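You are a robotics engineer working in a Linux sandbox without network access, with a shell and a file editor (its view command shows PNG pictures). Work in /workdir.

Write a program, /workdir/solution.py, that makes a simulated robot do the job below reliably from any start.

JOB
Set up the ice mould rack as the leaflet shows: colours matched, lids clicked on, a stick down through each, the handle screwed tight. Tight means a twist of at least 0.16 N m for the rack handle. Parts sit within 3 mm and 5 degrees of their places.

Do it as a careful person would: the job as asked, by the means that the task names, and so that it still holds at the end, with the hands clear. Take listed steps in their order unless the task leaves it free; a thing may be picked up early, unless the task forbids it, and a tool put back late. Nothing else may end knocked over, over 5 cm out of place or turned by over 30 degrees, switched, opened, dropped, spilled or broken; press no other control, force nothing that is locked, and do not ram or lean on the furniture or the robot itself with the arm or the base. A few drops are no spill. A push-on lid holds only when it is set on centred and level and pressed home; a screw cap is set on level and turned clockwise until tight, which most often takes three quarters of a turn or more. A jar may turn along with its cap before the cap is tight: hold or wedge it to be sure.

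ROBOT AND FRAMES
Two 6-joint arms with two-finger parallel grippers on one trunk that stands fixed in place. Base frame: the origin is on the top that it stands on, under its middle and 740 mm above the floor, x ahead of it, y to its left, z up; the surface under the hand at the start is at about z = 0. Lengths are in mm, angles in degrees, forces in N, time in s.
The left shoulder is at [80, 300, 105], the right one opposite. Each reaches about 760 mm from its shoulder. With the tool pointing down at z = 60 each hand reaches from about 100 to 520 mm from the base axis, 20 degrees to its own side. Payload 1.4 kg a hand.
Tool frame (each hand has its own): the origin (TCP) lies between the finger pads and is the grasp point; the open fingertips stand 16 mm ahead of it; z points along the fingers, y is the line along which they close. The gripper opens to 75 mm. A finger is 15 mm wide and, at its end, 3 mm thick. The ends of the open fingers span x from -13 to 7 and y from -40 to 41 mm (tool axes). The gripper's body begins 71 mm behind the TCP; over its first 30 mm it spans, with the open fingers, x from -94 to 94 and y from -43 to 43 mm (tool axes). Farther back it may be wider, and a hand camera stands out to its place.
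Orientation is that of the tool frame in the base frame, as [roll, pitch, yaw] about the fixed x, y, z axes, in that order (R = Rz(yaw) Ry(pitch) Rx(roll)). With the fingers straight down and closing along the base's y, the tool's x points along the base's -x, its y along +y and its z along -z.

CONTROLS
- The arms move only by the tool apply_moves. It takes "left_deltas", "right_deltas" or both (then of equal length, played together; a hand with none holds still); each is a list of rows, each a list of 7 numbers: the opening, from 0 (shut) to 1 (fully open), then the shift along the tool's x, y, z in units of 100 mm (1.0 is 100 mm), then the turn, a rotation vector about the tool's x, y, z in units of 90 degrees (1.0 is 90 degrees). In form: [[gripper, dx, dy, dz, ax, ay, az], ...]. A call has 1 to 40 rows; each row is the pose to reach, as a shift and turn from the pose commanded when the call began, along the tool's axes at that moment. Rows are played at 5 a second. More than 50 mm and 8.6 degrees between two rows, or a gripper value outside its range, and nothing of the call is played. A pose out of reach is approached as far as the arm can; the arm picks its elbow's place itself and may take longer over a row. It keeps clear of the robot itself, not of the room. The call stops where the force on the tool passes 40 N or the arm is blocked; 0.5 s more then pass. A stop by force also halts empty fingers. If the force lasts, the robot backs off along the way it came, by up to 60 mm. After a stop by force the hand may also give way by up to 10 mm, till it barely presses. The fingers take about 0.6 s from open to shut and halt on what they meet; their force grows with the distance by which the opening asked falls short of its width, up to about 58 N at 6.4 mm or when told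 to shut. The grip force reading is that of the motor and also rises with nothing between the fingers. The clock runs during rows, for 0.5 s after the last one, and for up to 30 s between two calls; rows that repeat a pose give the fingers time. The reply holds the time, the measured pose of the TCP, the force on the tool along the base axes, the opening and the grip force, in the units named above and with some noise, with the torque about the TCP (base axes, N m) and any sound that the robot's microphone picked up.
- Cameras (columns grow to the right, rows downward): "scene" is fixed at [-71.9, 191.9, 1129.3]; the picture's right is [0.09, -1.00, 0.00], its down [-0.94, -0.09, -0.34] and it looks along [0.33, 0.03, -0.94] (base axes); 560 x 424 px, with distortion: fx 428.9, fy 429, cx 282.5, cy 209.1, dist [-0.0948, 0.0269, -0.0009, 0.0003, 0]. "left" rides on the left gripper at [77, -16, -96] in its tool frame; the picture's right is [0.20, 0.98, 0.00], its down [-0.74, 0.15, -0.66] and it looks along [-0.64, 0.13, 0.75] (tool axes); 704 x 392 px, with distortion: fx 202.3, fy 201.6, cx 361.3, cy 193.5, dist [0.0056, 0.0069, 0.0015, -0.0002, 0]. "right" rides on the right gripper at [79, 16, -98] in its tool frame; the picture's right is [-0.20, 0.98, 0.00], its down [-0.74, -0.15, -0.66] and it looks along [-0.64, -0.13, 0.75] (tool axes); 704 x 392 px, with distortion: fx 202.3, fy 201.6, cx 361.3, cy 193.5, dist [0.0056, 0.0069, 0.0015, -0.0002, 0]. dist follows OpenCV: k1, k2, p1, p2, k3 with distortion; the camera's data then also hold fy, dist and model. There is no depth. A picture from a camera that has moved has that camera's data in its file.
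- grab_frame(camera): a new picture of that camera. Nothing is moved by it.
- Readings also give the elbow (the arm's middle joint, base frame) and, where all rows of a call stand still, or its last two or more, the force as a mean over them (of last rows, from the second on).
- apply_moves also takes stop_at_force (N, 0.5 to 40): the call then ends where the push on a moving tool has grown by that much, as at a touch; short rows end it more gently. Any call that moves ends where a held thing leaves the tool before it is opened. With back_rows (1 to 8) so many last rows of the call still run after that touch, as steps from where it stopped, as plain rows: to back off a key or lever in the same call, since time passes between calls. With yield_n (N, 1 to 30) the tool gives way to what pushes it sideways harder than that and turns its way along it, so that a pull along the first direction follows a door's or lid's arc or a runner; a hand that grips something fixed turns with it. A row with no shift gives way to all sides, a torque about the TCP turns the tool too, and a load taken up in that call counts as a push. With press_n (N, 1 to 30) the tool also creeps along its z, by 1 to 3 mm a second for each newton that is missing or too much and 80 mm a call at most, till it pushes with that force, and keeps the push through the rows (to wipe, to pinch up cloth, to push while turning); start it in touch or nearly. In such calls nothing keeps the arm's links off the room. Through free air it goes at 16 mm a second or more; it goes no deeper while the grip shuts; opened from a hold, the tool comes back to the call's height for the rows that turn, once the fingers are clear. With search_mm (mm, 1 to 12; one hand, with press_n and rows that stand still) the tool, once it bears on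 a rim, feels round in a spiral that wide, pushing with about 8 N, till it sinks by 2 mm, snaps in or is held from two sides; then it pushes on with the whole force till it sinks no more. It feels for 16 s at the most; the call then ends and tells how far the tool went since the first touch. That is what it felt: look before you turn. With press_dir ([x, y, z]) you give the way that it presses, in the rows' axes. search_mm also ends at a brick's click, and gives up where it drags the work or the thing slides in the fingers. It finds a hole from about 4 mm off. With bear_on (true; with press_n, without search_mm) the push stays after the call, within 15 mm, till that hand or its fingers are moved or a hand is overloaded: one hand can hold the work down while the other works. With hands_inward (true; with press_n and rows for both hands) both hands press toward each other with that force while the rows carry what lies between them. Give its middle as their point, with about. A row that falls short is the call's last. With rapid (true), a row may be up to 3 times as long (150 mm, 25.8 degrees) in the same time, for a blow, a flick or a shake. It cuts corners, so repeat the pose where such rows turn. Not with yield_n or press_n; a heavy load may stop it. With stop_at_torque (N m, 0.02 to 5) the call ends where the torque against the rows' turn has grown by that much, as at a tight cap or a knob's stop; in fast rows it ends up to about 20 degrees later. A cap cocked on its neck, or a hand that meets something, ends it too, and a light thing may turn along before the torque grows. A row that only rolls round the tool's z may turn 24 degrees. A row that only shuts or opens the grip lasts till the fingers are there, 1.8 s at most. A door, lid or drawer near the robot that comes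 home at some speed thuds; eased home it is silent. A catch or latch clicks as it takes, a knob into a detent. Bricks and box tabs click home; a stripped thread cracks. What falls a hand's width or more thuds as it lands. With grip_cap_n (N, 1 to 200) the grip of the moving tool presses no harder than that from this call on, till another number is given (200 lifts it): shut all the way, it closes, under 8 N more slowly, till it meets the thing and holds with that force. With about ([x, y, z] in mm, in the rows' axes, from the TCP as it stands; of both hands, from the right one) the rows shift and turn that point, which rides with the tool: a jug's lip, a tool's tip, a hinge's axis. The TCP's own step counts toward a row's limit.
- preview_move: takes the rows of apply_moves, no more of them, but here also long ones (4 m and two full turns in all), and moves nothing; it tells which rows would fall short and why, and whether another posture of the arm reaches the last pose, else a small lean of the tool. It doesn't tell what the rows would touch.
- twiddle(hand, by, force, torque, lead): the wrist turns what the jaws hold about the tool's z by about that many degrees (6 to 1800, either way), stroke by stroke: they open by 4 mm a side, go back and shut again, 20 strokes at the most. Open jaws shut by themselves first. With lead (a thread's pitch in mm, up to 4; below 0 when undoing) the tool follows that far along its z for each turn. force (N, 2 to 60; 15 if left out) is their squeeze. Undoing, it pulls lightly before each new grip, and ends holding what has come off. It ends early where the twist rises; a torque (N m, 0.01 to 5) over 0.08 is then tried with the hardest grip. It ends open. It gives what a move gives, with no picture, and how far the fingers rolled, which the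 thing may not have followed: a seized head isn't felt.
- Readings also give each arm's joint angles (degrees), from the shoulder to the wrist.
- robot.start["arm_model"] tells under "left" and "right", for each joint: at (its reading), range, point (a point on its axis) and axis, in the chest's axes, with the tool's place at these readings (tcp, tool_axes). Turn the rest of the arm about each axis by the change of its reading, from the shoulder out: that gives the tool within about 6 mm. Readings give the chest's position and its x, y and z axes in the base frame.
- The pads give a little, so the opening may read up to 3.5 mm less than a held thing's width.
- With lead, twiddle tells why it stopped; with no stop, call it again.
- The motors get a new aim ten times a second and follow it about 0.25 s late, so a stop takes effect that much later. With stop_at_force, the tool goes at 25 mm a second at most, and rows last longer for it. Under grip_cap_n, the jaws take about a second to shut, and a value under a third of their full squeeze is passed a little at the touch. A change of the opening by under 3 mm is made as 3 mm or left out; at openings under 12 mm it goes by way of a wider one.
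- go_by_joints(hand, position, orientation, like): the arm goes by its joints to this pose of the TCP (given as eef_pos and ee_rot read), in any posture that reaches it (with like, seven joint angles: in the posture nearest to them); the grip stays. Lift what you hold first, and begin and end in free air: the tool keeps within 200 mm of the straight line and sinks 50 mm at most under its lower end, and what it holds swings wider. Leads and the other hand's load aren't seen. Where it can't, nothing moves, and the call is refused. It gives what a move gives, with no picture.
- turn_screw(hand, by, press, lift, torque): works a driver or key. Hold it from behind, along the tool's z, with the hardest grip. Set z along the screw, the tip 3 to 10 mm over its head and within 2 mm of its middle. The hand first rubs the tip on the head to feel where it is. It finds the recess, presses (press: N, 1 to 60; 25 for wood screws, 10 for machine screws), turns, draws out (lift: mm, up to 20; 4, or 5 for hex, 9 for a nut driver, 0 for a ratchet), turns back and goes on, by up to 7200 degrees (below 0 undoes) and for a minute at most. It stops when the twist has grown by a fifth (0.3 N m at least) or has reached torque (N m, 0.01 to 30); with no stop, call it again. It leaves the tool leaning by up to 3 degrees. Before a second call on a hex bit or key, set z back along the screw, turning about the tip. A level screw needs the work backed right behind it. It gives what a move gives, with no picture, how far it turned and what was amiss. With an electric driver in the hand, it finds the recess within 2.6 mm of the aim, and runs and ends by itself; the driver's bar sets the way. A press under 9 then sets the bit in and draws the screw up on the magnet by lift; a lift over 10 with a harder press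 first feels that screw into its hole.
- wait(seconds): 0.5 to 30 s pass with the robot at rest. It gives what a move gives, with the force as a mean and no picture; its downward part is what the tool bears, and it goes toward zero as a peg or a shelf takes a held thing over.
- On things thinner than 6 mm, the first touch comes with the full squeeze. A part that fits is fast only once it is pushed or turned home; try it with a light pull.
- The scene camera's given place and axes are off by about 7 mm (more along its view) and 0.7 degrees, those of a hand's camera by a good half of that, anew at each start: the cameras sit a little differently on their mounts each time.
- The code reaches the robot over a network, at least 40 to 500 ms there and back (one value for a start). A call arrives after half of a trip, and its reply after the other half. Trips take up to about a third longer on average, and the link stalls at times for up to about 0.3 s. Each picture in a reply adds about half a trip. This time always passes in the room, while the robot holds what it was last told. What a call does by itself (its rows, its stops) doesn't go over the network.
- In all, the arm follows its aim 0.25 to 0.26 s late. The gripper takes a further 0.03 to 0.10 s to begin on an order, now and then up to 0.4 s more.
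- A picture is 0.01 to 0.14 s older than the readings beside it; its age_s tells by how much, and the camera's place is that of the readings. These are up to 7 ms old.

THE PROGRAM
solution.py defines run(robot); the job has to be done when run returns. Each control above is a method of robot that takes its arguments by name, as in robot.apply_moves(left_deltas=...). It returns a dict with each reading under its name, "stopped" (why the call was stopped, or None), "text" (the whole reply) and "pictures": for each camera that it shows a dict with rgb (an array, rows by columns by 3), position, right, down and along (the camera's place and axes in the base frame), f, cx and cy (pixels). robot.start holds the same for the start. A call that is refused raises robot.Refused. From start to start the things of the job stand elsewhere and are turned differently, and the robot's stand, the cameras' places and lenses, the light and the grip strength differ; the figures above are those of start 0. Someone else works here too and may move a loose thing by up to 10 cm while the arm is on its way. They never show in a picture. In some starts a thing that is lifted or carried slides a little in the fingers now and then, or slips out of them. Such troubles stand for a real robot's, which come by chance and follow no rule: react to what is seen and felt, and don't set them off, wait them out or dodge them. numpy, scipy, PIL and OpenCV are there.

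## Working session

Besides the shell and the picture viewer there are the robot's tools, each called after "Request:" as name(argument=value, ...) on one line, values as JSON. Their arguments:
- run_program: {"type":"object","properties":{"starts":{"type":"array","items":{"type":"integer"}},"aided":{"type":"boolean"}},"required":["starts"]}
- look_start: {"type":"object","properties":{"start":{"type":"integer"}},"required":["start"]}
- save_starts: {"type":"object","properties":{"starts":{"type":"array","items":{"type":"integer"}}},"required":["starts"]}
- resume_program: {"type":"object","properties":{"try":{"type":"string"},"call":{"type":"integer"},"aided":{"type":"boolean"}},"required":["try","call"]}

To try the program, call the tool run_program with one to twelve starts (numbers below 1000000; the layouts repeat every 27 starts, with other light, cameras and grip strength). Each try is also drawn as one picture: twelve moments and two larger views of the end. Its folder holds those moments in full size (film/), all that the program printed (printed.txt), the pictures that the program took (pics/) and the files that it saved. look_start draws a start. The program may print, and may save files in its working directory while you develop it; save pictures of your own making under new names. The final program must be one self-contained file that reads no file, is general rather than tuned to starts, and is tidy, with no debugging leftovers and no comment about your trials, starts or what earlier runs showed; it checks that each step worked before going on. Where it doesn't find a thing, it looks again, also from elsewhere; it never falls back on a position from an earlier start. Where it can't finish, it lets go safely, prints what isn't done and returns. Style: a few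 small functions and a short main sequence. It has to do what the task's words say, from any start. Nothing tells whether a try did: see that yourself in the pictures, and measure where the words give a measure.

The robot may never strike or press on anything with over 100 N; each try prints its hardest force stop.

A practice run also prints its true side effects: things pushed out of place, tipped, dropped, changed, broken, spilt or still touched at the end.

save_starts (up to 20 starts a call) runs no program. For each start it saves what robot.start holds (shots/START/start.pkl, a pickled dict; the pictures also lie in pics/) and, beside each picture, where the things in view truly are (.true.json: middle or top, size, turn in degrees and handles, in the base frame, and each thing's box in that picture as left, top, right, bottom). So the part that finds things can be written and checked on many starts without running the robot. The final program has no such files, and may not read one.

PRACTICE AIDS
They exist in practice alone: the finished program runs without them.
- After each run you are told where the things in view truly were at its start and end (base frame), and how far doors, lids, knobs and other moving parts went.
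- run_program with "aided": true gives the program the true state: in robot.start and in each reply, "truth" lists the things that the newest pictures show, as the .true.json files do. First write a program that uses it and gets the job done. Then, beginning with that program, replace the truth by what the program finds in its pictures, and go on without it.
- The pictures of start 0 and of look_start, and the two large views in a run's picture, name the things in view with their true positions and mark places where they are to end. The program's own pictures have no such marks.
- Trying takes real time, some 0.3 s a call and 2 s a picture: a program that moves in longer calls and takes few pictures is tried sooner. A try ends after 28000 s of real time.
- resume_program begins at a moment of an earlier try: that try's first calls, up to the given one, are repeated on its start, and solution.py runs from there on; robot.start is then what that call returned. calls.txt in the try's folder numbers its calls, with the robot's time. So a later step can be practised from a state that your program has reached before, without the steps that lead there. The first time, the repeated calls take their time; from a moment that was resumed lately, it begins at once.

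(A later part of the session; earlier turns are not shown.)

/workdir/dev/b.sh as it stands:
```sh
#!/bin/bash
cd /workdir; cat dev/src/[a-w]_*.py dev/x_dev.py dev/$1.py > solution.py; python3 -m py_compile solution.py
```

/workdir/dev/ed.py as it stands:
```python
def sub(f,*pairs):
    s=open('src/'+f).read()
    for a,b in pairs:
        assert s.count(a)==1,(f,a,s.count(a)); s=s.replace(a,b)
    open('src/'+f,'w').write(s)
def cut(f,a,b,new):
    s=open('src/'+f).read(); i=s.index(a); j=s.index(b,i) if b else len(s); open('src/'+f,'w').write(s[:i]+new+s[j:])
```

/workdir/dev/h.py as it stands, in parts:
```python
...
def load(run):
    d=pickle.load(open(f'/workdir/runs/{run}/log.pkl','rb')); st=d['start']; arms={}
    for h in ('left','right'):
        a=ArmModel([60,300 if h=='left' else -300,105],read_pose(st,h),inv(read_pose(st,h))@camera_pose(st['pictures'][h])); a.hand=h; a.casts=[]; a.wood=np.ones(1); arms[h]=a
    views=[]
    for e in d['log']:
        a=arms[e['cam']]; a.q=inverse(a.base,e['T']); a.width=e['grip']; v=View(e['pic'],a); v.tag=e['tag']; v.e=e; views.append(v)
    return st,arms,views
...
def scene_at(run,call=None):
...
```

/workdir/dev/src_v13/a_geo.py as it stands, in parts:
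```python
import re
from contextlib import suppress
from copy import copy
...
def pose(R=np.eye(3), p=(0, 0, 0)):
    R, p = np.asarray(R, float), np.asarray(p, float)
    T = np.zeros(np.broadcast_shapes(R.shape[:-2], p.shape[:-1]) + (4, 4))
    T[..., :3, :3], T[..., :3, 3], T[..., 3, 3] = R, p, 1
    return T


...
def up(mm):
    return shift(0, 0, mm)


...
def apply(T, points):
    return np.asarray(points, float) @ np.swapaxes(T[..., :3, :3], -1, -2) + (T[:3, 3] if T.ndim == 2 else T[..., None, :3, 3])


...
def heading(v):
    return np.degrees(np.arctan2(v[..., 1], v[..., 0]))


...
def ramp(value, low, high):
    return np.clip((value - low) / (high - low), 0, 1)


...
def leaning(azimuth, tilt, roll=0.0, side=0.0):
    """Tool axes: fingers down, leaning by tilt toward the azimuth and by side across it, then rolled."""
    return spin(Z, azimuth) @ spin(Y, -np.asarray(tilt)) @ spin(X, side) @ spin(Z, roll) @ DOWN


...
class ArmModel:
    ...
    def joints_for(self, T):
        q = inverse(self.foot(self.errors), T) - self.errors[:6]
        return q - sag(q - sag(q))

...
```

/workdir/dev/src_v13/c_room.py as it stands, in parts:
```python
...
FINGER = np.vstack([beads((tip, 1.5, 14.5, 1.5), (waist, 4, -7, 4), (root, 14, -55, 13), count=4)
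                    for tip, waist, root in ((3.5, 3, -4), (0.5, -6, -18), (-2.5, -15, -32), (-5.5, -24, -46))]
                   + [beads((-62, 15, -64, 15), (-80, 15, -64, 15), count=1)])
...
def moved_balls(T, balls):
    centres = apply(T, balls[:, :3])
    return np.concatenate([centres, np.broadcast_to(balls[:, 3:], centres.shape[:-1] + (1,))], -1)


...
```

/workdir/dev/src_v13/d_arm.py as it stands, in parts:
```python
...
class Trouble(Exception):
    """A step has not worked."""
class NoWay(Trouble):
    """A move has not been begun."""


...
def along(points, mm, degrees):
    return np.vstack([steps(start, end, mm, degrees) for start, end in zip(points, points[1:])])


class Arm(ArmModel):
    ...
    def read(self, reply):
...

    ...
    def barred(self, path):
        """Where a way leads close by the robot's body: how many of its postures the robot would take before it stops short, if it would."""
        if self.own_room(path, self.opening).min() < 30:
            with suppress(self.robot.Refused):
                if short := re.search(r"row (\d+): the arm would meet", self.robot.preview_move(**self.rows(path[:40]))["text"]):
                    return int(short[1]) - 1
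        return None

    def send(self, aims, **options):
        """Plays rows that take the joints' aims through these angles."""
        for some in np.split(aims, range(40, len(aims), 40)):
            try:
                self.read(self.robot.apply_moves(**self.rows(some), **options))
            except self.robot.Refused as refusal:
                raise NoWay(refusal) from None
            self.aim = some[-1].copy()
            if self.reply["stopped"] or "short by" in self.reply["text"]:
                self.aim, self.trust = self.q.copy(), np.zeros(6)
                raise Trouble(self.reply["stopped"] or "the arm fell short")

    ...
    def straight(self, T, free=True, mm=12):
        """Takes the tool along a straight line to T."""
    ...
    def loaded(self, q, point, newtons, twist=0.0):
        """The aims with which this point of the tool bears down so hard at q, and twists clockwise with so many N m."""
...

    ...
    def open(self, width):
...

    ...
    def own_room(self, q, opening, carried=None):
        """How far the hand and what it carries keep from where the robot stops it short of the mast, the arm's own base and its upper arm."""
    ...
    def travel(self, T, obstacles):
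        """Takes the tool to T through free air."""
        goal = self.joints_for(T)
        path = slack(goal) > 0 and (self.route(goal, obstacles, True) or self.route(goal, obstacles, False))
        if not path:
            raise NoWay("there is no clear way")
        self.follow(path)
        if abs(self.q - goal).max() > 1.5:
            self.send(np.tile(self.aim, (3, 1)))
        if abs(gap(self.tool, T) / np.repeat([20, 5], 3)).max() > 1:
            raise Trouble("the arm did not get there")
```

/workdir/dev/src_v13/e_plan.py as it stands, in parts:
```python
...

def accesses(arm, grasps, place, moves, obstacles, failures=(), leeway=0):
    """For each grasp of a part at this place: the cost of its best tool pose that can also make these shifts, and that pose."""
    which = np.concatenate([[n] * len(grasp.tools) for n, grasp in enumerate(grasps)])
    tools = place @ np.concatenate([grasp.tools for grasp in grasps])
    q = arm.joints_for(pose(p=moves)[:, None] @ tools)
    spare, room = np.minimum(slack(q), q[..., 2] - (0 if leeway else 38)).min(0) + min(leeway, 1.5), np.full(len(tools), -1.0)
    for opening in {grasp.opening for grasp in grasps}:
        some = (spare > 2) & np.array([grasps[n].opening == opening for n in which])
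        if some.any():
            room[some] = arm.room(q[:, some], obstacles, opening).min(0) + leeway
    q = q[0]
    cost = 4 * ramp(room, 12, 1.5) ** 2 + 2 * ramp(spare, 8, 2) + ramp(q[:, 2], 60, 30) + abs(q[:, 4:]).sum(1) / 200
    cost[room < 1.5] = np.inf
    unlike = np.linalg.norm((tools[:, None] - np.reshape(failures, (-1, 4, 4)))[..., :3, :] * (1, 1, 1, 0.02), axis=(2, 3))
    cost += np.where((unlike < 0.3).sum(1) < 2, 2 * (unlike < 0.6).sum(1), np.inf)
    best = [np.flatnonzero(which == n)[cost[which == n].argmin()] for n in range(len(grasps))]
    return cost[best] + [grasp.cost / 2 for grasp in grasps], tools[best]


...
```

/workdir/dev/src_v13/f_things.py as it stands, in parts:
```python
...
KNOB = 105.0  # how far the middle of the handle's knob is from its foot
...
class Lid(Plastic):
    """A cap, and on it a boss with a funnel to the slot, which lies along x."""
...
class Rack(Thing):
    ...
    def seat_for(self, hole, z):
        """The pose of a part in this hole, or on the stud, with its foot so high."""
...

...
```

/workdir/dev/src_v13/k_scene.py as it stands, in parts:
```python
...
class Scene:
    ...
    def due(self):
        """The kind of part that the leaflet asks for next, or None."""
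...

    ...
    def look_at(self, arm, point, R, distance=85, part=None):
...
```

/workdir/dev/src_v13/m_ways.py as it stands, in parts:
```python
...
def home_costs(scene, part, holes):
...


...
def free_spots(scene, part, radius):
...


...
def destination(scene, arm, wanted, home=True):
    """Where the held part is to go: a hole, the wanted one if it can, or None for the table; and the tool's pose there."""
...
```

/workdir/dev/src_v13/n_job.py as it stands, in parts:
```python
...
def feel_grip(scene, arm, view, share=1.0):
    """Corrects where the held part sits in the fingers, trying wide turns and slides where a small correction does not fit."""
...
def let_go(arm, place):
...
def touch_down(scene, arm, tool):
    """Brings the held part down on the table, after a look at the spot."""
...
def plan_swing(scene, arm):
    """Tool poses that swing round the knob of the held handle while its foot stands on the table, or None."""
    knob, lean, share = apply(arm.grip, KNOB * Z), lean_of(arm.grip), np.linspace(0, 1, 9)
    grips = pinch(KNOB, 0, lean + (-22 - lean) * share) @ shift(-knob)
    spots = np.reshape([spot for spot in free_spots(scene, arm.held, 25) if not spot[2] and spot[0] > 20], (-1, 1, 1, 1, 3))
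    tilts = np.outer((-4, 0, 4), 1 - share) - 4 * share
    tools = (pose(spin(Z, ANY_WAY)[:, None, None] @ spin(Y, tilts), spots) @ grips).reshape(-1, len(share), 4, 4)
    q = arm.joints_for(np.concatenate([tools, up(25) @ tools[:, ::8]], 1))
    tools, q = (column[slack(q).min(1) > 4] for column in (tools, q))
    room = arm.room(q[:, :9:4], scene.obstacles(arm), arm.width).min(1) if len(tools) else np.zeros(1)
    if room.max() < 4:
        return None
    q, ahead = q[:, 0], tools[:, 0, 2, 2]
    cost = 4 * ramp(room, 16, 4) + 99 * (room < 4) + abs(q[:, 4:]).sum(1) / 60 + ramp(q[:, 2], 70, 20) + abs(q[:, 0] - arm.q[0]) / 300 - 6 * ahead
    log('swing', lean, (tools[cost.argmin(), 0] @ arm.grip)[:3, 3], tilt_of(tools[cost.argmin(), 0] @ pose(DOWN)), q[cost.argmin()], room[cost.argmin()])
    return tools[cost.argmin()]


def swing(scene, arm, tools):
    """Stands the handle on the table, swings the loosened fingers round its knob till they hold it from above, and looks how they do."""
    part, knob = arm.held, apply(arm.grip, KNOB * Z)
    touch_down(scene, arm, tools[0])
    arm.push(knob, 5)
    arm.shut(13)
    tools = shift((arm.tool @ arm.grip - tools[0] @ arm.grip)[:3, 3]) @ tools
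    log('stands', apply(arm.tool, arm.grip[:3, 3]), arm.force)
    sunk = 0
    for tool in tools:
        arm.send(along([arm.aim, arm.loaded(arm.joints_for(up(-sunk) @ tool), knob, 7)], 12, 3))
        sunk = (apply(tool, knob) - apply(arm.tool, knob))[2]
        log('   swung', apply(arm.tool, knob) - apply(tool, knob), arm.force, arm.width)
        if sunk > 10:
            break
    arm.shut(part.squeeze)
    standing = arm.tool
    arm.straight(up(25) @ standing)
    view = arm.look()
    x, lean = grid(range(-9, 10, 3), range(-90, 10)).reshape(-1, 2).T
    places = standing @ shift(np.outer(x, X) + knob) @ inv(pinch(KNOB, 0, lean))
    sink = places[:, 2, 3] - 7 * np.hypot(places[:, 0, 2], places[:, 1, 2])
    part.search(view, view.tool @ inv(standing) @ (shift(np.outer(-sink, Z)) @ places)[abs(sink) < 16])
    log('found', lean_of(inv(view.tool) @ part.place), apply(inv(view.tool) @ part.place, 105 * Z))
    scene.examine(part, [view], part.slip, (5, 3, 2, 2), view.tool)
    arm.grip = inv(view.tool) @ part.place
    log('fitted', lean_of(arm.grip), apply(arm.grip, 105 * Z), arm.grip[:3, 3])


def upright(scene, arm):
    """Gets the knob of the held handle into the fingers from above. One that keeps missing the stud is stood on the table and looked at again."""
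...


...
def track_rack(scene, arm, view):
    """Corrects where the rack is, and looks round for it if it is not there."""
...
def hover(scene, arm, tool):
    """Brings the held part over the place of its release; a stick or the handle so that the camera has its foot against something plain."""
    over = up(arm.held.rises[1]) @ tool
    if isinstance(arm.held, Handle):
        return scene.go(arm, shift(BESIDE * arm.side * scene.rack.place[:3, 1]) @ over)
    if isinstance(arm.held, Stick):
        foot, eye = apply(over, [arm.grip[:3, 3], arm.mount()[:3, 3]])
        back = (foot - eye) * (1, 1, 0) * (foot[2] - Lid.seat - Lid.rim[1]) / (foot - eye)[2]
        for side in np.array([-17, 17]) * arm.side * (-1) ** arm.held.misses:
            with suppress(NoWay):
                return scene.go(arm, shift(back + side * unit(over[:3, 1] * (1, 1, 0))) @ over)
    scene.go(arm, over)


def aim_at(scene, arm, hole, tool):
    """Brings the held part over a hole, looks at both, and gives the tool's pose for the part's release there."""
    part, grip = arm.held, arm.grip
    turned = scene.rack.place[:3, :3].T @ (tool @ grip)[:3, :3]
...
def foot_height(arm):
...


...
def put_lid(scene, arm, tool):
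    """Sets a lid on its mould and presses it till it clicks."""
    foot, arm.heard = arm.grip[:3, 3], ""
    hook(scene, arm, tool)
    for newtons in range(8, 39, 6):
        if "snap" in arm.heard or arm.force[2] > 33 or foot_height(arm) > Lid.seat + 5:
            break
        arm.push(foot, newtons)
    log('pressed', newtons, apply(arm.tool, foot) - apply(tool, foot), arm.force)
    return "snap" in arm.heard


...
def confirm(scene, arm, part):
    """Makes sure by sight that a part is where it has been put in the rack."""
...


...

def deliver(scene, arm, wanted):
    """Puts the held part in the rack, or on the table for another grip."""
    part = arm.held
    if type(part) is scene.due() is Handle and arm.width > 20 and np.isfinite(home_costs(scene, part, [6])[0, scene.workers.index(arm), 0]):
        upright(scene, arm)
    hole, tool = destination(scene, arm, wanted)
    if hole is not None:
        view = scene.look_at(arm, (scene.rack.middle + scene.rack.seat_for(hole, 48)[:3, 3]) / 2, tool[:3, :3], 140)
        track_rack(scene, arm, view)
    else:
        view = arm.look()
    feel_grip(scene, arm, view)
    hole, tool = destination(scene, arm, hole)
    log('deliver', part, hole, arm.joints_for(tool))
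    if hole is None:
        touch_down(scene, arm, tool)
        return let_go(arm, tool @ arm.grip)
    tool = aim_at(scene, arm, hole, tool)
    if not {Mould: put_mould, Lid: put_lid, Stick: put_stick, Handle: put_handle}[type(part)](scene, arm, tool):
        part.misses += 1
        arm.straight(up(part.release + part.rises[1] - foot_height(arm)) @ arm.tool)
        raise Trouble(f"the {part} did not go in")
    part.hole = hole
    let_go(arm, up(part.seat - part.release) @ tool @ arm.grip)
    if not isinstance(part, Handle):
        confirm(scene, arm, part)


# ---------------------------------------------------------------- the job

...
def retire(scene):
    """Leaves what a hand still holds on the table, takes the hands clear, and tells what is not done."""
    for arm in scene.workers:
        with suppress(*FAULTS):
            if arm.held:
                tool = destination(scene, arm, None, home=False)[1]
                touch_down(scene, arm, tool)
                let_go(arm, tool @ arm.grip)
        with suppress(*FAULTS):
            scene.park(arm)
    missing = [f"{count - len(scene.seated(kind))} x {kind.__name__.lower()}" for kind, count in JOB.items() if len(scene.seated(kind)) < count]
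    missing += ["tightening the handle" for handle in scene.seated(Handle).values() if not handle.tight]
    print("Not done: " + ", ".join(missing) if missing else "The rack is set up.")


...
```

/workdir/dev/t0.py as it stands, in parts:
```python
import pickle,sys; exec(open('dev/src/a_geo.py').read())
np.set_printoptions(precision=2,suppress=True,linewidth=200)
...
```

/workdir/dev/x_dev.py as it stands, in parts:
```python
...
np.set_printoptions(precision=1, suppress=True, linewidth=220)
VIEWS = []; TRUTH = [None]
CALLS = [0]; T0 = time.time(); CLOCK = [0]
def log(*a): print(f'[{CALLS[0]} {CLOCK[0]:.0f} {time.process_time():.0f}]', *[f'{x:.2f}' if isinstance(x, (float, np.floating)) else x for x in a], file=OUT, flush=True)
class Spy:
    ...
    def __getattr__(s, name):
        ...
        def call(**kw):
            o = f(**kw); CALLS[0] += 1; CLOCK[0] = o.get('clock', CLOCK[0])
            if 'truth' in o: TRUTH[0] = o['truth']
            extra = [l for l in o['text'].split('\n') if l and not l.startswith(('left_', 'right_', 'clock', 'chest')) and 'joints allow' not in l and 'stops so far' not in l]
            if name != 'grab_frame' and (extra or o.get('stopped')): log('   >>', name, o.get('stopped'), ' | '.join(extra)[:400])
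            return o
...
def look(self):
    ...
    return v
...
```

```bash
cd /workdir/dev; W=260 ./v.sh 042_start171 692 900 | grep -v "   fed\|head pan" | cut -c1-220 | head -40; cat src/g_find.py
```

```text
692 touch down handle [218.6 -74.7 14.8] [0.4 -0.6 0.3 0.1 0.1 0.1] [-0.2 1. 1.8]
695 no way
739 holder 0.85 [383.1 -14.9] 0.85 [381.3 -21. ] 89.70 []
739 swept handle [273 17 28] t83 0.61
739 choose handle [272.6 16.5 27.9] 83.33 left 1 6
742 check handle [272.9 16.9 21.4] 85.78 0.64
742 choose handle [273.1 16.6 23.8] 84.46 left 1 6
744 hover handle [0.4 -1. 0.5 0. -0.2 -0. ] 0.67
749 shut 30.20 31 [0.4 -0.7 0. -0.1 -0.1 0.1] [0. 0.8 1.4]
750 swing -69.88 [130. -10. 0.] 69.88 [-77.4 -38.6 159.8 -11.7 -2. -3.2] 23.82
754 touch down handle [130. -10. 0.] [3.1 -0.5 -1.1 -0. 1.2 0.2] [-1.1 0.3 2.3]
756 stands [129.7 -12.2 1.5] [0.8 -1.1 3.2]
757 swung [-1.4 2.6 -2. ] [0.3 -0.4 6.1] 30.40
758 swung [-1.6 2.8 -2.9] [-0.4 0.7 5.4] 30.40
759 swung [-0.9 -1.2 -2. ] [0.7 1.6 5.2] 30.40
760 swung [-1. -0. -1.9] [0.6 0.8 6. ] 30.40
761 swung [-0.6 -0.4 -2.3] [-0.2 1.3 3.8] 30.40
762 swung [-0.7 -2.3 -2.9] [-1. -0.5 6.2] 30.70
763 swung [0.4 -2.6 -3.2] [-0.7 1.7 3.1] 30.70
764 swung [-0.7 -3.3 -3.5] [0.5 0.6 4.1] 30.70
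765 swung [-0.7 -3.8 -4. ] [1.6 1.9 4.1] 30.70
768 found -25.00 [1.4 -0. 4.2]
768 fitted -24.83 [1.8 -0.5 3.4] [45.9 -0.4 98.7]
771 rack [0.5 0.8 0. 0. 0. 0.1] 0.75
771 in hand [0.8 -0.1 -1.6 -0.2 -0.4 0.1] 0.88
771 deliver handle 6 [-11.3 -20.7 113.3 62.3 -0.7 -4.2]
773 rack near [0.1 -0.9 -0. 0. 0. -0.3] 0.79
773 in hand [-0. -0.1 0.2 -0. -0.1 0. ] 0.85
773 truly [288.5 287.7 180. ] 
777 fed 68.00 [-1.2 1.1 67.6] [1.4 0.5 1.4]
778 fed 63.00 [-0.4 -1.4 63.7] [1.5 -0.5 0.7]
779 fed 58.00 [1. 1.6 57.5] [1.4 -1.2 1.6]
780 fed 53.00 [0.1 -0.9 53.6] [0.2 0.4 0.2]
781 fed 48.00 [1.5 0.9 53. ] [-2.7 -1.3 4. ]
781 on stud 52.96 
781 strokes 47 133
789 turn 86 0.12 0.58 [-1.6 -0.4 -0.6] [-3.3 -1.3 6.3] 30.70
805 turn 230 0.06 0.28 [-1.4 0.2 -2.3] [-2.6 -2. 5.5] 30.70
821 turn 374 -0.01 0.28 [-1.4 0.4 -1.5] [-1.9 -1.2 5.2] 30.70
837 turn 518 0.09 0.18 [-1. 1.7 -2.3] [-3.8 -1.8 5.3] 30.70


# ---------------------------------------------------------------- finding things

def search_rack(view, tops):
    """The likeliest rack pose in a picture and its score; tops is the height of what each hole holds, or 0."""
    cell = 4
    radius = np.hypot(*np.mgrid[-11:12, -11:12]) * cell
    table = grid(range(20, 620, cell), range(-420, 580, cell), [0])[:, :, 0]
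    above = {z: view.at(table + (z or Rack.centre) * Z) for z in {0, *tops}}
    bare = np.array([(0, 38, 0), (0, -38, 0), (0, 105, 0), (0, -105, 0), (74, 38, 0), (74, -38, 0), (-74, 38, 0), (-74, -38, 0)])

    def match(z, colour):
        inside, around = (radius <= 27, radius > 33) if z else ((radius >= 22) & (radius <= 32), radius > 38)
        found = np.float32(np.nan_to_num(view.tint(above[z], colour) if z else hue(above[z], colour)))
        return cv2.GaussianBlur(cv2.filter2D(found, -1, inside / inside.sum() - around / around.sum()), (0, 0), 1)

    maps = [match(z, colour) for z, colour in zip(tops, Rack.hole_colours)]
    maps += [cv2.GaussianBlur(np.nan_to_num(2 * greyness(above[0]) - 1), (0, 0), 1.5)] * len(bare)
    best = (-9, None)
    for yaw in range(-45, 46, 3):
        steps = np.round(apply(level_pose(0, 0, yaw), np.r_[Rack.holes, bare])[:, :2] / cell).astype(int)
        each = np.array([np.roll(found, -step, (0, 1)) for found, step in zip(maps, steps)])
        score = each[:6].mean(0) + np.maximum(each[0:6:2], each[1:6:2]).min(0) + 0.4 * each[6:].mean(0)
        at = np.unravel_index(score.argmax(), score.shape)
        best = max(best, (score[at], level_pose(*table[at][:2], yaw)), key=lambda found: found[0])
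    return best


def sight_rack(view, place, slop):
    """The empty rack's pose as one picture shows it when the camera's aim may be off by slop degrees, or None."""
    probes = np.array([Rack.holes[:, None] + circle(radius, n=20) for radius in (27, 34, 18)]).reshape(-1, 3)
    for step, count in ((1.2, int(slop / 1.2)), (0.4, 2)):
        turns = [rot([a * step, b * step, 0]) for a in range(-count, count + 1) for b in range(-count, count + 1)]
        places = view.camera @ pose(turns) @ inv(view.camera) @ place
        seen = view.at(apply(places, probes)).reshape(len(places), 3, 3, -1, 3)
        place = places[(sum(np.nansum(hue(seen[:, :, colour], colour), -1) for colour in range(3)) @ [1, -0.5, -0.5]).argmax()]
    rack = Rack(place)
    rack.refit([view], [20, 20, 20, 5, 5, 5], (6, 5, 4, 3, 2, 2))
    marks = rack.marks(view, rack.place, 2)[0]
    marks = marks[abs(misses(view, marks, rack.place)) < 0.8]
    return rack.place if len(marks) > 130 and len(np.unique(np.round(marks[:, 1] / 76))) == 3 else None


def search_holder(views, count):
    """The likeliest pose of a holder with so many sticks, and their slots: pale strips stand out there, and the other slots are dark."""
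    cell = 3
    table = grid(range(150, 560, cell), range(-500, 500, cell), [0])[:, :, 0]
    strips, dark, seen = np.zeros((3, *table.shape[:2]))
    for view in views:
        near = np.linalg.norm(table - view.eye, axis=-1) < 520
        aside = 9 * unit(np.cross(table[near] - view.eye, Z))
        for z in (75, 95, 112):
            middle, *flanks = (view.at(table[near] + z * Z + side * aside) for side in (0, -1, 1))
            contrast = np.min([np.linalg.norm(middle - flank, axis=-1) for flank in flanks], 0)
            strips[near] += np.nan_to_num(view.tint(middle, PALE) * ramp(contrast, 10, 40))
            seen[near] += np.isfinite(contrast)
        middle, *around = (view.at(table[near] + (BOARD + Holder.centre) * Z + step) for step in (0, 7 * X, -7 * X, 12 * Y, -12 * Y))
        dark[near] += np.nan_to_num(3 * ramp(brightness(middle) / (brightness(np.array(around)).min(0) + 1), 0.9, 0.6) * view.tint(np.mean(around, 0), PALE))
    dark, gain = (cv2.GaussianBlur(votes / (seen + 6), (0, 0), 0.7) for votes in (dark, strips - dark))
    best = (-1, None, None)
    for yaw in range(50, 131):
        steps = np.round(np.outer(Holder.slots, spin(Z, yaw)[:2, 0]) / cell).astype(int)
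        darks, gains = (np.array([np.roll(votes, -step, (0, 1)) for step in steps]) for votes in (dark, gain))
        score = (darks.sum(0) + np.sort(gains, 0)[6 - count:].sum(0)) * (1 - abs(yaw - 90) / 1000)
        x, y = np.unravel_index(score.argmax(), score.shape)
        slots = np.sort(Holder.slots[np.argsort(-gains[:, x, y])[:count]])
        best = max(best, (score[x, y], level_pose(*table[x, y, :2], yaw, BOARD), slots), key=lambda found: found[0])
    return best[1:]


def blobs(view, colour):
    """Patches as big as a part of this colour (for steel, as the handle's knob): middle, spot on the table, and share of wood round each."""
    rgb = view.colours()
    mask = np.uint8(view.tint(rgb, colour) > 0.5)
    if colour == STEEL:
        mask = cv2.morphologyEx(mask * (brightness(rgb) < 0.6 * np.nanmedian(brightness(rgb))), cv2.MORPH_CLOSE, np.ones((5, 5)))
        mask = cv2.morphologyEx(mask, cv2.MORPH_OPEN, np.ones((5, 5)))
    _, _, stats, centres = cv2.connectedComponentsWithStats(mask, connectivity=4)
    low, high = (250, 4000) if colour == STEEL else (400, 12000)
    for centre, (_, _, width, height, area) in zip(centres[1:], stats[1:]):
        spot = view.on_level(centre, 25) if area > 50 else 9999 * X
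        if -120 < spot[0] < 660 and abs(spot[1]) < 820 and low < area / view.scale(spot) ** 2 < high:
            around = view.woodiness(view.colours(centre + circle(0.6, n=24)[:, :2] * (width + 8, height + 8)))
            yield centre, spot, np.nansum(around) / max(np.isfinite(around).sum(), 8)


def guesses(view, colour, centre, floor):
    """The parts and poses that might explain a blob, on a floor of this height."""
    if colour == STEEL:
        knob = view.on_level(centre, floor + 15)
        handles = [Handle.lying(STEEL, knob, yaw, 88) for yaw in range(0, 360, 3)]
        return [handles[np.nan_to_num(Handle.rod_scores(view, np.array([handle.place for handle in handles]))).argmax()]]
    poses = [(Lid, 12, 0, 0), (Mould, 37, 0, 0)] + [(Mould, 21, yaw, 85) for yaw in range(0, 360, 30)]
    poses += [(Mould, 32, yaw, 55) for yaw in range(0, 360, 60)]
    return [kind.lying(colour, view.on_level(centre, floor + z), yaw, tilt) for kind, z, yaw, tilt in poses]


def nearest_views(views, point, count):
    showing = [view for view in views if np.isfinite(view.at(point + circle(22, n=6))[:, 0]).sum() >= 4]
    return sorted(showing, key=lambda view: np.linalg.norm(view.eye - point))[:count]


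def explain(views, view, parts, others):
    """Those of the guesses that look best in one picture, fitted to the nearest ones, each with its score."""
    ranked = sorted(((part.colouring(view) or 0, n) for n, part in enumerate(parts)), reverse=True)
    for part in [parts[n] for rank, (colouring, n) in enumerate(ranked) if colouring > 0.3 and (rank < 2 or parts[n].tilt < 1)]:
        near, part.others = nearest_views(views, part.middle, 4), others
        if np.median([score for other in near + [view] if (score := part.colouring(other)) is not None] + [0]) > 0.15:
            part.refit(near)
            yield part.likeness(near) or 0, part


def find_parts(views, colours, solids, wanted):
    """The moulds, lids and handles of these colours that the pictures show on the table at wanted spots, the surest first."""
    found = []
    for colour in colours:
        others = Obstacles(solids + [solid for score, part in found if score > 0.7 for solid in part.solids()])
        seen = [(view, centre, spot) for view in views for centre, spot, wood in blobs(view, colour) if wood > 0.25 and wanted(spot)]
        for view, centre, spot in sorted(seen, key=lambda blob: np.linalg.norm(blob[0].eye - blob[2])):
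            sure = [part.middle for score, part in found if part.colour == colour and score > 0.7]
            if not any(np.linalg.norm(view.project(point) - centre) < 22 * view.scale(spot) for point in sure):
                found += explain(views, view, guesses(view, colour, centre, BOARD / 2), others)
    kept = []
    for score, part in sorted(found, key=lambda one: -one[0]):
        if score > 0.3 and 2 < part.middle[2] < 55 and all(np.linalg.norm((part.middle - other.middle)[:2]) > 38 for other in kept):
            part.score = score
            kept.append(part)
    return kept
```

```bash
cd /workdir/dev && head -30 src/a_geo.py | grep import; cat > /tmp/e.py <<'E'
from ed import *
sub('a_geo.py',("from contextlib import suppress","from contextlib import contextmanager, suppress"))
sub('d_arm.py',
('''    """A move has not been begun."""''','''    """The arm cannot get to a pose."""'''),
('''                raise Trouble(self.reply["stopped"] or "the arm fell short")''','''                raise Trouble(self.reply["stopped"]) if self.reply["stopped"] else NoWay("the arm fell short")'''),
('''            raise Trouble("the arm did not get there")''','''            raise NoWay("the arm did not get there")'''))
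sub('e_plan.py',
('''def accesses(arm,''','''def shunning(tools, failures):
    """The cost of trying tool poses that are like those that have failed."""
    unlike = np.linalg.norm((tools[:, None] - np.reshape(failures, (-1, 4, 4)))[..., :3, :] * (1, 1, 1, 0.02), axis=(2, 3))
    return np.where((unlike < 0.3).sum(1) < 2, 2 * (unlike < 0.6).sum(1), np.inf)


def accesses(arm,'''),
('''    cost = 4 * ramp(room, 12, 1.5) ** 2 + 2 * ramp(spare, 8, 2) + ramp(q[:, 2], 60, 30) + abs(q[:, 4:]).sum(1) / 200
    cost[room < 1.5] = np.inf
    unlike = np.linalg.norm((tools[:, None] - np.reshape(failures, (-1, 4, 4)))[..., :3, :] * (1, 1, 1, 0.02), axis=(2, 3))
    cost += np.where((unlike < 0.3).sum(1) < 2, 2 * (unlike < 0.6).sum(1), np.inf)
''','''    cost = 4 * ramp(room, 12, 1.5) ** 2 + 2 * ramp(spare, 8, 2) + ramp(q[:, 2], 60, 30) + abs(q[:, 4:]).sum(1) / 200 + shunning(tools, failures)
    cost[room < 1.5] = np.inf
'''))
sub('n_job.py',
('''    q, ahead = q[:, 0], tools[:, 0, 2, 2]
    cost = 4 * ramp(room, 16, 4) + 99 * (room < 4) + abs(q[:, 4:]).sum(1) / 60 + ramp(q[:, 2], 70, 20) + abs(q[:, 0] - arm.q[0]) / 300 - 6 * ahead
''','''    q, ahead = q[:, 0], tools[:, 0, 2, 2]
    cost = 4 * ramp(room, 16, 4) + 99 * (room < 4) + abs(q[:, 4:]).sum(1) / 60 + ramp(abs(q[:, 2] - 105), 35, 70) + abs(q[:, 0] - arm.q[0]) / 300 - 6 * ahead
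    cost += 2 * ramp(arm.own_room(q, arm.width, arm.carried), 50, 10) + np.minimum(shunning(tools[:, 0], arm.held.failures), 9)
'''),
('''    part, knob = arm.held, apply(arm.grip, KNOB * Z)
    touch_down(scene, arm, tools[0])
''','''    part, knob = arm.held, apply(arm.grip, KNOB * Z)
    part.failures.append(tools[0])
    touch_down(scene, arm, tools[0])
'''),
('''    for tool in tools:
        arm.send(along([arm.aim, arm.loaded(arm.joints_for(up(-sunk) @ tool), knob, 7)], 12, 3))
        sunk = (apply(tool, knob) - apply(arm.tool, knob))[2]
        log('   swung', apply(arm.tool, knob) - apply(tool, knob), arm.force, arm.width)
        if sunk > 10:
            break
''','''    with suppress(NoWay):
        for tool in tools:
            arm.send(along([arm.aim, arm.loaded(arm.joints_for(up(-sunk) @ tool), knob, 7)], 12, 3))
            sunk = (apply(tool, knob) - apply(arm.tool, knob))[2]
            log('   swung', apply(arm.tool, knob) - apply(tool, knob), arm.force, arm.width)
            if sunk > 10:
                break
'''),
('''or foot_height(arm) > Lid.seat + 5:''','''or not -20 < foot_height(arm) - Lid.seat < 3.5:'''),
)
E
PYTHONPATH=. python3 /tmp/e.py; grep -n "GUARD\|^FINGER\|^MAST\|^CAMERA\|^BODY" src/c_room.py; cat src/h_table.py | sed -n 1,66p
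```

```text
import re
from contextlib import suppress
from copy import copy
import cv2
import numpy as np
from scipy import ndimage
from scipy.optimize import linear_sum_assignment
from scipy.sparse.csgraph import dijkstra
7:MAST = [(shift(0, 0, 0), solid) for solid in ((0, 0, 52, 52, 0, 60), (0, 0, 30, 30, 60, 260), (0, 0, 55, 55, 260, 900))]
16:FINGER = np.vstack([beads((tip, 1.5, 14.5, 1.5), (waist, 4, -7, 4), (root, 14, -55, 13), count=4)
19:BODY = np.vstack([beads((-79, y, -79, 21), (-13, y, -79, 21), count=3) for y in (-32, -11, 11, 32)]
21:CAMERA = beads((86, 17, -106, 32), (60, 14, -130, 20), (-5, 0, -135, 20), count=2)
25:GUARD = np.array([(1, 2, 5, 27), (-4, 15, -60, 33), (-43, 1, -58, 46),


class Table:
    """A map of the table: where its wood is bare, where boards lie, and how high the rest is."""

    CELL, CORNER, SIZE, LEVELS = 10, np.array([-150, -850, 4]), (90, 175), 8

    def __init__(self, views):
        self.points = self.CORNER + self.CELL * grid(*map(range, (*self.SIZE, self.LEVELS)))
        wood, seen = np.zeros((2, *self.points.shape[:-1]))
        pale = np.zeros(self.SIZE)
        for view in views:
            near = np.linalg.norm(self.points[:, :, 0] - view.eye, axis=-1) < 600
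            rgb = view.at(self.points[near])
            woody = view.woodiness(rgb)
            wood[near] += woody > 0.5
            seen[near] += np.isfinite(woody)
            pale[near] += view.tint(rgb[:, 0], PALE) > 0.5
        self.seen = seen[..., 0] > 0
        self.taken = np.cumprod((wood < 2) & (wood < 0.3 * seen), -1) > 0
        self.bare = self.seen & ~self.taken[..., 0]
        self.board = ndimage.median_filter(pale > 0.5 * wood[..., 0], 3)
        self.field = None

    def share_bare(self, points):
        cells = (points - self.CORNER)[..., :2] / self.CELL
        return ndimage.map_coordinates(np.float32(self.bare), np.moveaxis(cells, -1, 0), order=1).mean(-1)

    def flat(self, points):
        """Whether the table is bare and of one height under these points."""
        cells = tuple(np.round((points - self.CORNER)[:, :2] / self.CELL).astype(int).T)
        return self.bare[cells].all() and len(set(self.board[cells])) == 1

    def leaflet(self, views, rack):
        """The leaflet as a solid. It is white at its sides, and leans back from a straight foot that faces the rack from behind it."""
        front, behind = (grid(depths, range(-165, 166, 15), [0]).reshape(-1, 3) for depths in ((-25, -8), (8, 25, 45)))
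        feet = pose(spin(Z, np.arange(-20, 21, 2))[:, None], rack[:3, 3] + grid(range(110, 380, 5), range(-160, 161, 20), [0]).reshape(-1, 3))
        score = self.share_bare(apply(feet, front)) - self.share_bare(apply(feet, behind))
        sheet = feet[np.unravel_index(score.argmax(), score.shape)] @ pose(spin(Y, 13))
        across = np.arange(-350, 351, 5)
        grey = np.concatenate([greyness(view.at(apply(sheet, grid([0], across, (20, 45, 70))[0]))) for view in views], 1)
        grey = np.nansum(grey, 1) / (np.isfinite(grey).sum(1) + 1)
        middle = max(range(-110, 111, 5), key=lambda middle: grey @ np.interp(abs(across - middle), [170, 190, 205, 215, 240], [0.2, 1, 1, -1, 0]))
        return sheet @ shift(8, middle, 0), (8, 213, 0, 0, 0, 330)

    def forget(self, known):
        """Leaves out of the clutter what stands at or near these obstacles."""
        self.taken[known.distance(self.points[:, :, 1], 40) < 32] = False
        clutter = self.taken & self.taken[..., 1:2]
        self.field = (ndimage.distance_transform_edt(~np.pad(clutter, ((0, 0), (0, 0), (0, 9)))) - 0.5) * self.CELL

    def distance(self, points):
        """How far each point is from the clutter."""
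        cells = np.clip(np.round((points - self.CORNER) / self.CELL), 0, np.array(self.field.shape) - 1).astype(int)
        return self.field[cells[..., 0], cells[..., 1], cells[..., 2]]

    def spots(self, known, radius):
        """Flat bare spots this wide that are clear of the known obstacles, the roomiest first and well apart."""
        room = np.maximum(*(ndimage.distance_transform_edt(self.bare & (self.board == board)) for board in (True, False))) * self.CELL
        room = np.minimum(room, known.distance(self.points[:, :, 1], 90) - 15)
        chosen = []
        for cell in sorted(map(tuple, np.argwhere(room > radius)), key=lambda cell: -room[cell]):
            spot = np.r_[self.points[cell][0, :2], BOARD * self.board[cell]]
            if all(np.linalg.norm(spot - other) > 65 for other in chosen):
                chosen.append(spot)
        return chosen
```

```bash
cd /workdir/dev && cat > /tmp/e.py <<'E'
from ed import *
cut('n_job.py','def deliver(scene, arm, wanted):','# ---------------------------------------------------------------- the job','''@contextmanager
def bound_for(part, tool):
    """Notes a tool pose that turns out to be out of the arm's way, so that another one is chosen."""
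    try:
        yield
    except NoWay:
        part.failures.append(tool)
        raise


def deliver(scene, arm, wanted):
    """Puts the held part in the rack, or on the table for another grip."""
    part = arm.held
    if type(part) is scene.due() is Handle and arm.width > 20 and np.isfinite(home_costs(scene, part, [6])[0, scene.workers.index(arm), 0]):
        upright(scene, arm)
    hole, tool = destination(scene, arm, wanted)
    if hole is not None:
        with bound_for(part, tool):
            view = scene.look_at(arm, (scene.rack.middle + scene.rack.seat_for(hole, 48)[:3, 3]) / 2, tool[:3, :3], 140)
        track_rack(scene, arm, view)
    else:
        view = arm.look()
    feel_grip(scene, arm, view)
    hole, tool = destination(scene, arm, hole)
    log('deliver', part, hole, arm.joints_for(tool))
    with bound_for(part, tool):
        if hole is None:
            touch_down(scene, arm, tool)
            return let_go(arm, tool @ arm.grip)
        tool = aim_at(scene, arm, hole, tool)
        if not {Mould: put_mould, Lid: put_lid, Stick: put_stick, Handle: put_handle}[type(part)](scene, arm, tool):
            part.misses += 1
            arm.straight(up(part.release + part.rises[1] - foot_height(arm)) @ arm.tool)
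            raise Trouble(f"the {part} did not go in")
    part.hole = hole
    let_go(arm, up(part.seat - part.release) @ tool @ arm.grip)
    if not isinstance(part, Handle):
        confirm(scene, arm, part)


def set_aside(scene, arm):
    """Lets go of the held part on a free spot of the table: at rest if the grip allows that, else as low as it does."""
    tools = []
    with suppress(Trouble):
        tools.append(destination(scene, arm, None, home=False)[1])
    for spot in free_spots(scene, arm.held, 42):
        tool = pose(leaning(heading(spot - arm.base), 0), spot)
        balls = moved_balls(tool, np.r_[arm.carried, FINGER])
        tools.append(up(spot[2] - (balls[:, 2] - balls[:, 3]).min() + 3) @ tool)
    for tool in tools:
        with suppress(NoWay):
            touch_down(scene, arm, tool)
            return let_go(arm, tool @ arm.grip)


''')
sub('n_job.py',
('''                tool = destination(scene, arm, None, home=False)[1]
                touch_down(scene, arm, tool)
                let_go(arm, tool @ arm.grip)
''','''                set_aside(scene, arm)
'''))
sub('x_dev.py',
('''            if 'truth' in o:''','''            if name == 'apply_moves':
                h = 'left' if 'left_deltas' in kw else 'right'
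                print(CALLS[0], h[0], len(kw[h + '_deltas']), np.array(o[h + '_eef_pos']), 'q', np.array(o[h + '_joint angles']), 'F', np.array(o[h + '_wrist_force']), 'w', o[h + '_grip_width'], file=MOVES, flush=True)
            if 'truth' in o:'''),
("VIEWS = [];","MOVES = open('moves.txt', 'w'); VIEWS = [];"))
E
PYTHONPATH=. python3 /tmp/e.py; python3 - <<'E'
import pickle
d=pickle.load(open('/workdir/shots/0/start.pkl','rb')); print([k for k in d if 'joint' in k])
E
cat > /tmp/t.py <<'E'
exec(open('/workdir/dev/h.py').read())
def log(*a): print(*a)
for run,c in (('042_start170',708),):
    sc=scene_at(run,c); arm=sc.arms[0]
    q=np.array([-74.7,-47.3,163.4,-6.4,-3.6,1.6])
    print(arm.own_room(q,31),arm.own_room(q,31,arm.carried))
    for k in range(4):
        t=plan_swing(sc,arm); arm.held.failures.append(t[0])
E
python3 /tmp/t.py
```

```text
['left_joint angles', 'right_joint angles']
32.76691111226349 32.76691111226349
swing -69.93372488691293 [480. 490.   0.] 69.93372488691293 [ 25.39   2.17 135.3  -27.88  -2.48   1.24] 20.512684109434197
swing -69.93372488691293 [220. 700.   0.] 69.93372488691293 [ 69.27  -4.05 141.41 -27.71  -1.42   0.85] 20.51273699786541
swing -69.93372488691293 [160. -40.   0.] 69.93372488691293 [-71.07 -23.38 155.02 -21.77  -6.97   2.9 ] 20.512709543750162
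swing -69.93372488691293 [460.  70.   0.] 69.93372488691293 [-38.84   4.7  131.81 -24.64  26.02  -9.92] 20.512631928164936Traceback (most recent call last):
  File "/tmp/e.py", line 64, in <module>
    sub('x_dev.py',
    ~~~^^^^^^^^^^^^
    ('''            if 'truth' in o:''','''            if name == 'apply_moves':
    ^^^^^^^^^^^^^^^^^^^^^^^^^^^^^^^^^^^^^^^^^^^^^^^^^^^^^^^^^^^^^^^^^^^^^^^^^^^^
    ...<2 lines>...
                if 'truth' in o:'''),
                ^^^^^^^^^^^^^^^^^^^^^
    ("VIEWS = [];","MOVES = open('moves.txt', 'w'); VIEWS = [];"))
    ^^^^^^^^^^^^^^^^^^^^^^^^^^^^^^^^^^^^^^^^^^^^^^^^^^^^^^^^^^^^^^
  File "/workdir/dev/ed.py", line 2, in sub
    s=open('src/'+f).read()
      ~~~~^^^^^^^^^^
FileNotFoundError: [Errno 2] No such file or directory: 'src/x_dev.py'
```

```bash
cd /workdir/dev && cat > /tmp/e.py <<'E'
from ed import *
sub('../x_dev.py',
('''            if 'truth' in o:''','''            if name == 'apply_moves':
                h = 'left' if 'left_deltas' in kw else 'right'
                print(CALLS[0], h[0], len(kw[h + '_deltas']), np.array(o[h + '_eef_pos']), 'q', np.array(o[h + '_joint angles']), 'F', np.array(o[h + '_wrist_force']), 'w', o[h + '_grip_width'], file=MOVES, flush=True)
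            if 'truth' in o:'''),
("VIEWS = [];","MOVES = open('moves.txt', 'w'); VIEWS = [];"),
("name != 'grab_frame' and (extra","name != 'grab_frame' and 'every row' not in o['text'] and (extra"))
sub('d_arm.py',("self.own_room(path, self.opening).min() < 30","self.own_room(path, self.opening, self.carried).min() < 45"))
E
PYTHONPATH=. python3 /tmp/e.py; for r in 168:225:250 169:635:665 173:120:150 173:425:440 173:600:640 175:468:480 177:455:500 178:540:570; do IFS=: read a b c <<< "$r"; echo "== $r"; W=170 ./v.sh 042_start$a $b $c | grep -v "head pan\|every row" | cut -c1-150 | grep -v "rack \|deliver\|truly\|choose"; done
```

```text
== 168:225:250
229 shut 47.10 48 [-0.7 0.8 -2.5 0.1 -0.2 0.1] [-1.1 1.1 0.7]
232 in hand [-1.2 0.5 0.4 -0.2 0.1 0. ] 0.79
234 in hand [1.5 0. -0.3 -0.2 -2.4 0.2] 0.64
238 fed 55.00 [0.3 -0.5 54.4] [1.9 -5.9 1.3]
239 fed 50.00 [-1.9 -0. 46.3] [0.7 -0.1 0. ]
240 fed 45.00 [2.2 -0.3 44.8] [1.3 -5.1 1.4]
241 fed 40.00 [1.4 -1.8 44.8] [2.8 -3. 3. ]
242 TROUBLE the green mould did not go in
244 in hand [0.7 0. -0.6 -0. 1.3 0. ] 0.89
248 touch down green mould [140. -10. 0.] [6.3 -0.3 0. 0.2 1.2 -0.1] [0.1 -0.8 4.4]
== 169:635:665
635 shut 1.40 2 [-1.8 0.3 -0.2 -0.2 -0.1 -0.3] [0.4 0.5 1.4]
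639 in hand [-0.5 0.4 0.1 -0.4 -0.6 0. ] 1.00
641 in hand [-0.3 0.1 -0. -0.2 -0.5 0. ] 1.00
641 slot [1.1 -0.5 25.5] 0.57
644 fed 100.50 [-1.5 -1. 97. ] [1.7 3.6 2.3]
645 fed 95.50 [1.2 -0.9 94.9] [4. 3.8 2.7]
646 fed 90.50 [0.3 1.4 94.7] [3. 1.7 3.9]
647 TROUBLE the stick did not go in
650 in hand [-0.8 0. -0.1 0.2 -1.1 -0. ] 1.00
652 in hand [-0. -0. -0. 0.1 0.1 -0. ] 1.00
652 slot [1.2 -0.4 25.5] 0.70
658 fed 100.50 [0.6 -1. 97.3] [-1.8 -0.4 -1.9]
659 fed 95.50 [-2. 1.7 92.1] [0.7 0.5 0.8]
660 fed 90.50 [-1.4 0.5 87.3] [1.5 1.8 -0.7]
661 fed 85.50 [-1.4 0.5 81.7] [3.2 2.9 0.8]
662 fed 80.50 [-0.3 1.4 76.9] [1.9 2.7 1.6]
663 fed 75.50 [-0.9 0.8 71.3] [2.5 2.8 1.8]
== 173:120:150
120 fed 35.00 [0.4 0.1 35.3] [1.8 -0.4 0.1]
126 PLACED orange mould 2 [-0.7 0.1 0.6 -0.3 -0.2 0. ] 0.96 
128 check orange mould [220.7 541.7 49. ] 0.63 0.98
128 gone purple mould [273.7 463.9 46.7] -0.09
135 relocated purple lid [273 -66 15] t2 0.94 | purple lid [462 -88 9] t2 0.74 | purple mould [394 780 30] t92 0.52 | purple mould [573 -171 27] t98 0
135 TROUBLE the purple mould seemed to be gone
137 hover orange mould [1.5 0. 0.1 0. 0.3 -0. ] 0.97
142 shut 47.00 48 [0.4 0.8 -0.1 -0.2 0.1 -0.5] [-1. -0.4 1.8]
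145 in hand [-0.1 0. 0.3 -1.1 -0.1 0.1] 0.45
147 in hand [0.8 -0.3 -1.9 0. -0.2 -0. ] 0.58
== 173:425:440
425 in hand [-0.8 -0.1 -2.1 -0.7 -2.9 0.6] 0.74
427 gone handle [48.1 523.7 16. ] 0.00
433 relocated handle [50 526 27] t83 0.64
433 TROUBLE the handle seemed to be gone
435 in hand [-0.1 -0. 0.5 0. -1.5 0.1] 0.81
439 touch down purple lid [200. 490. 8.] [1.9 -1.1 1.9 -0.2 0.4 0.1] [-1.4 -0.2 9.1]
== 173:600:640
601 PLACED stick 2 [0.1 -0.3 0. -0.1 -0. -0. ] 1.00 
604 check stick [338.2 -129.1 65. ] 0.50 0.51
606 hover stick [-2.5 -2. 0. -2.2 0.2 0.6] 0.47
609 shut 1.40 2 [-0.4 0.3 -0.6 -0.1 -0.2 -0.3] [0.2 0.7 0.3]
612 in hand [0.1 1.1 0.4 -1.7 0.4 0.1] 1.00
614 in hand [-4.6 -0.7 -1.2 1.1 -8.1 -0. ] 1.00
614 TROUBLE the stick has turned in the fingers
617 in hand [-2.3 -0.2 -0.6 0.4 -4.2 -0. ] 1.00
623 slides [np.float64(11.5), 0, np.float64(15.5)]
624 in hand [2.5 0.1 11.5 0.1 1.7 -0. ] 1.00
624 slot [-0.2 -0.4 25.5] 0.33
627 fed 100.50 [0.4 -1. 96.9] [1.4 3.5 1.9]
628 fed 95.50 [-1.1 0.4 92. ] [1.7 5.1 2.7]
629 fed 90.50 [0.2 0.8 90.4] [2.3 4.4 4.1]
630 fed 85.50 [-1.4 1.2 90.3] [2.9 4.4 5.7]
631 TROUBLE the stick did not go in
634 in hand [-0.1 0. 0. 0. 0. -0. ] 1.00
636 in hand [-0.3 0.2 0. -0.1 -0.1 -0. ] 1.00
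636 slot [-0. -0.8 25.6] 0.80
== 175:468:480
470 slid 0.00
473 >> apply_moves None left hand out of reach, approached as far as the arm can: row 3 (row 3: joint 4 at its end (1 is at the shoulder); short by 5.
475 PLACED stick 2 [0.1 -0.2 0. -0.1 -0.1 0. ] 1.00 
478 check stick [394.5 -102.7 65. ] 0.05 0.74
480 hover stick [-7.5 -2.9 0. -1.9 0.1 -0.4] 0.59
== 177:455:500
456 in hand [-0.5 0.2 -0.2 -0.3 -0.9 0. ] 1.00
458 in hand [-0.5 0.1 -0.2 -0.1 -0.8 0. ] 1.00
458 slot [0.5 0.8 25.5] 0.58
462 fed 100.50 [0. -0.8 101.7] [2.8 0.1 2.4]
463 fed 95.50 [0.2 0.8 96.9] [0.7 0.2 1.2]
464 fed 90.50 [0.6 -0.6 92.1] [1.9 0.1 0.8]
465 fed 85.50 [1.2 -0.8 91.1] [3.6 -0.5 3.6]
466 TROUBLE the stick did not go in
469 in hand [0.4 -0.1 0.1 0.1 0.7 -0. ] 1.00
471 in hand [0.2 0. 0. -0.1 0.3 0. ] 1.00
471 slot [-0.1 1. 25.6] 0.82
473 fed 100.50 [0.2 -0.1 101.1] [1.5 -2. 1. ]
474 fed 95.50 [-0.1 -0.4 96.8] [0.7 -0.9 1.1]
475 fed 90.50 [0.8 -0.6 92. ] [1.1 -0.8 0.7]
476 fed 85.50 [-0.3 0.1 86.4] [0.1 -1.4 0.5]
477 fed 80.50 [-1.3 0.9 81.4] [1.3 -1.5 0.9]
478 fed 75.50 [-0.2 0.1 76.5] [0.4 -2.2 1.7]
479 fed 70.50 [0. 0.1 70.3] [-0.4 -1.1 0.3]
482 slid 0.00
487 PLACED stick 5 [0.3 -0.9 -0. 0.2 0.1 0. ] 1.00 
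489 check stick [392.4 5.6 65. ] 0.53 0.88
491 hover stick [-1.7 1.6 -0. 1.1 0.1 -0. ] 0.75
496 shut 1.40 2 [-0.4 -0.5 0. -0. 0. -0.1] [0.4 -0.1 0.8]
499 in hand [-0.6 0.3 -0.3 -0.3 -1. 0. ] 1.00
== 178:540:570
541 in hand [0.3 -0. 0.1 -0.1 0.5 0. ] 1.00
541 slot [1.7 0. 25.6] 0.45
545 fed 100.50 [-0.4 0.3 100.1] [1.8 -1.4 1.2]
546 fed 95.50 [-0.4 0.3 95.3] [-0.2 0.3 0.8]
547 fed 90.50 [1.8 -1.1 93.4] [0.1 0. 3.7]
548 fed 85.50 [2.6 -1.5 93.3] [-0.9 -0.2 6.4]
549 TROUBLE the stick did not go in
552 in hand [-0. -0.1 0. -0.1 0.1 0. ] 1.00
554 in hand [-0.2 -0. -0. 0. -0.2 -0. ] 1.00
554 slot [1.4 1. 25.5] 0.43
558 fed 100.50 [-0.6 0.2 100.2] [1.1 0.3 1. ]
559 fed 95.50 [-0.4 -0.1 96.3] [3. 0.7 1.7]
560 fed 90.50 [-0.3 -0.7 89.8] [1.1 0.3 1.1]
561 fed 85.50 [-0.2 1.5 84.5] [0.2 0.2 0.8]
562 fed 80.50 [0.3 -1.2 81.5] [1.3 1.6 0.7]
563 fed 75.50 [0.6 0.8 76.2] [0.5 -0.2 2.1]
564 fed 70.50 [0.1 -1.1 70.1] [-0.6 0. 1.2]
567 slid 0.00
```

```bash
cd /workdir/dev && ./b.sh e0 && python3 -m pyflakes ../solution.py 2>&1 | head; python3 -c "import ast;ast.parse(open('/workdir/solution.py').read())"
```

```text
python3.13: No module named pyflakes
```

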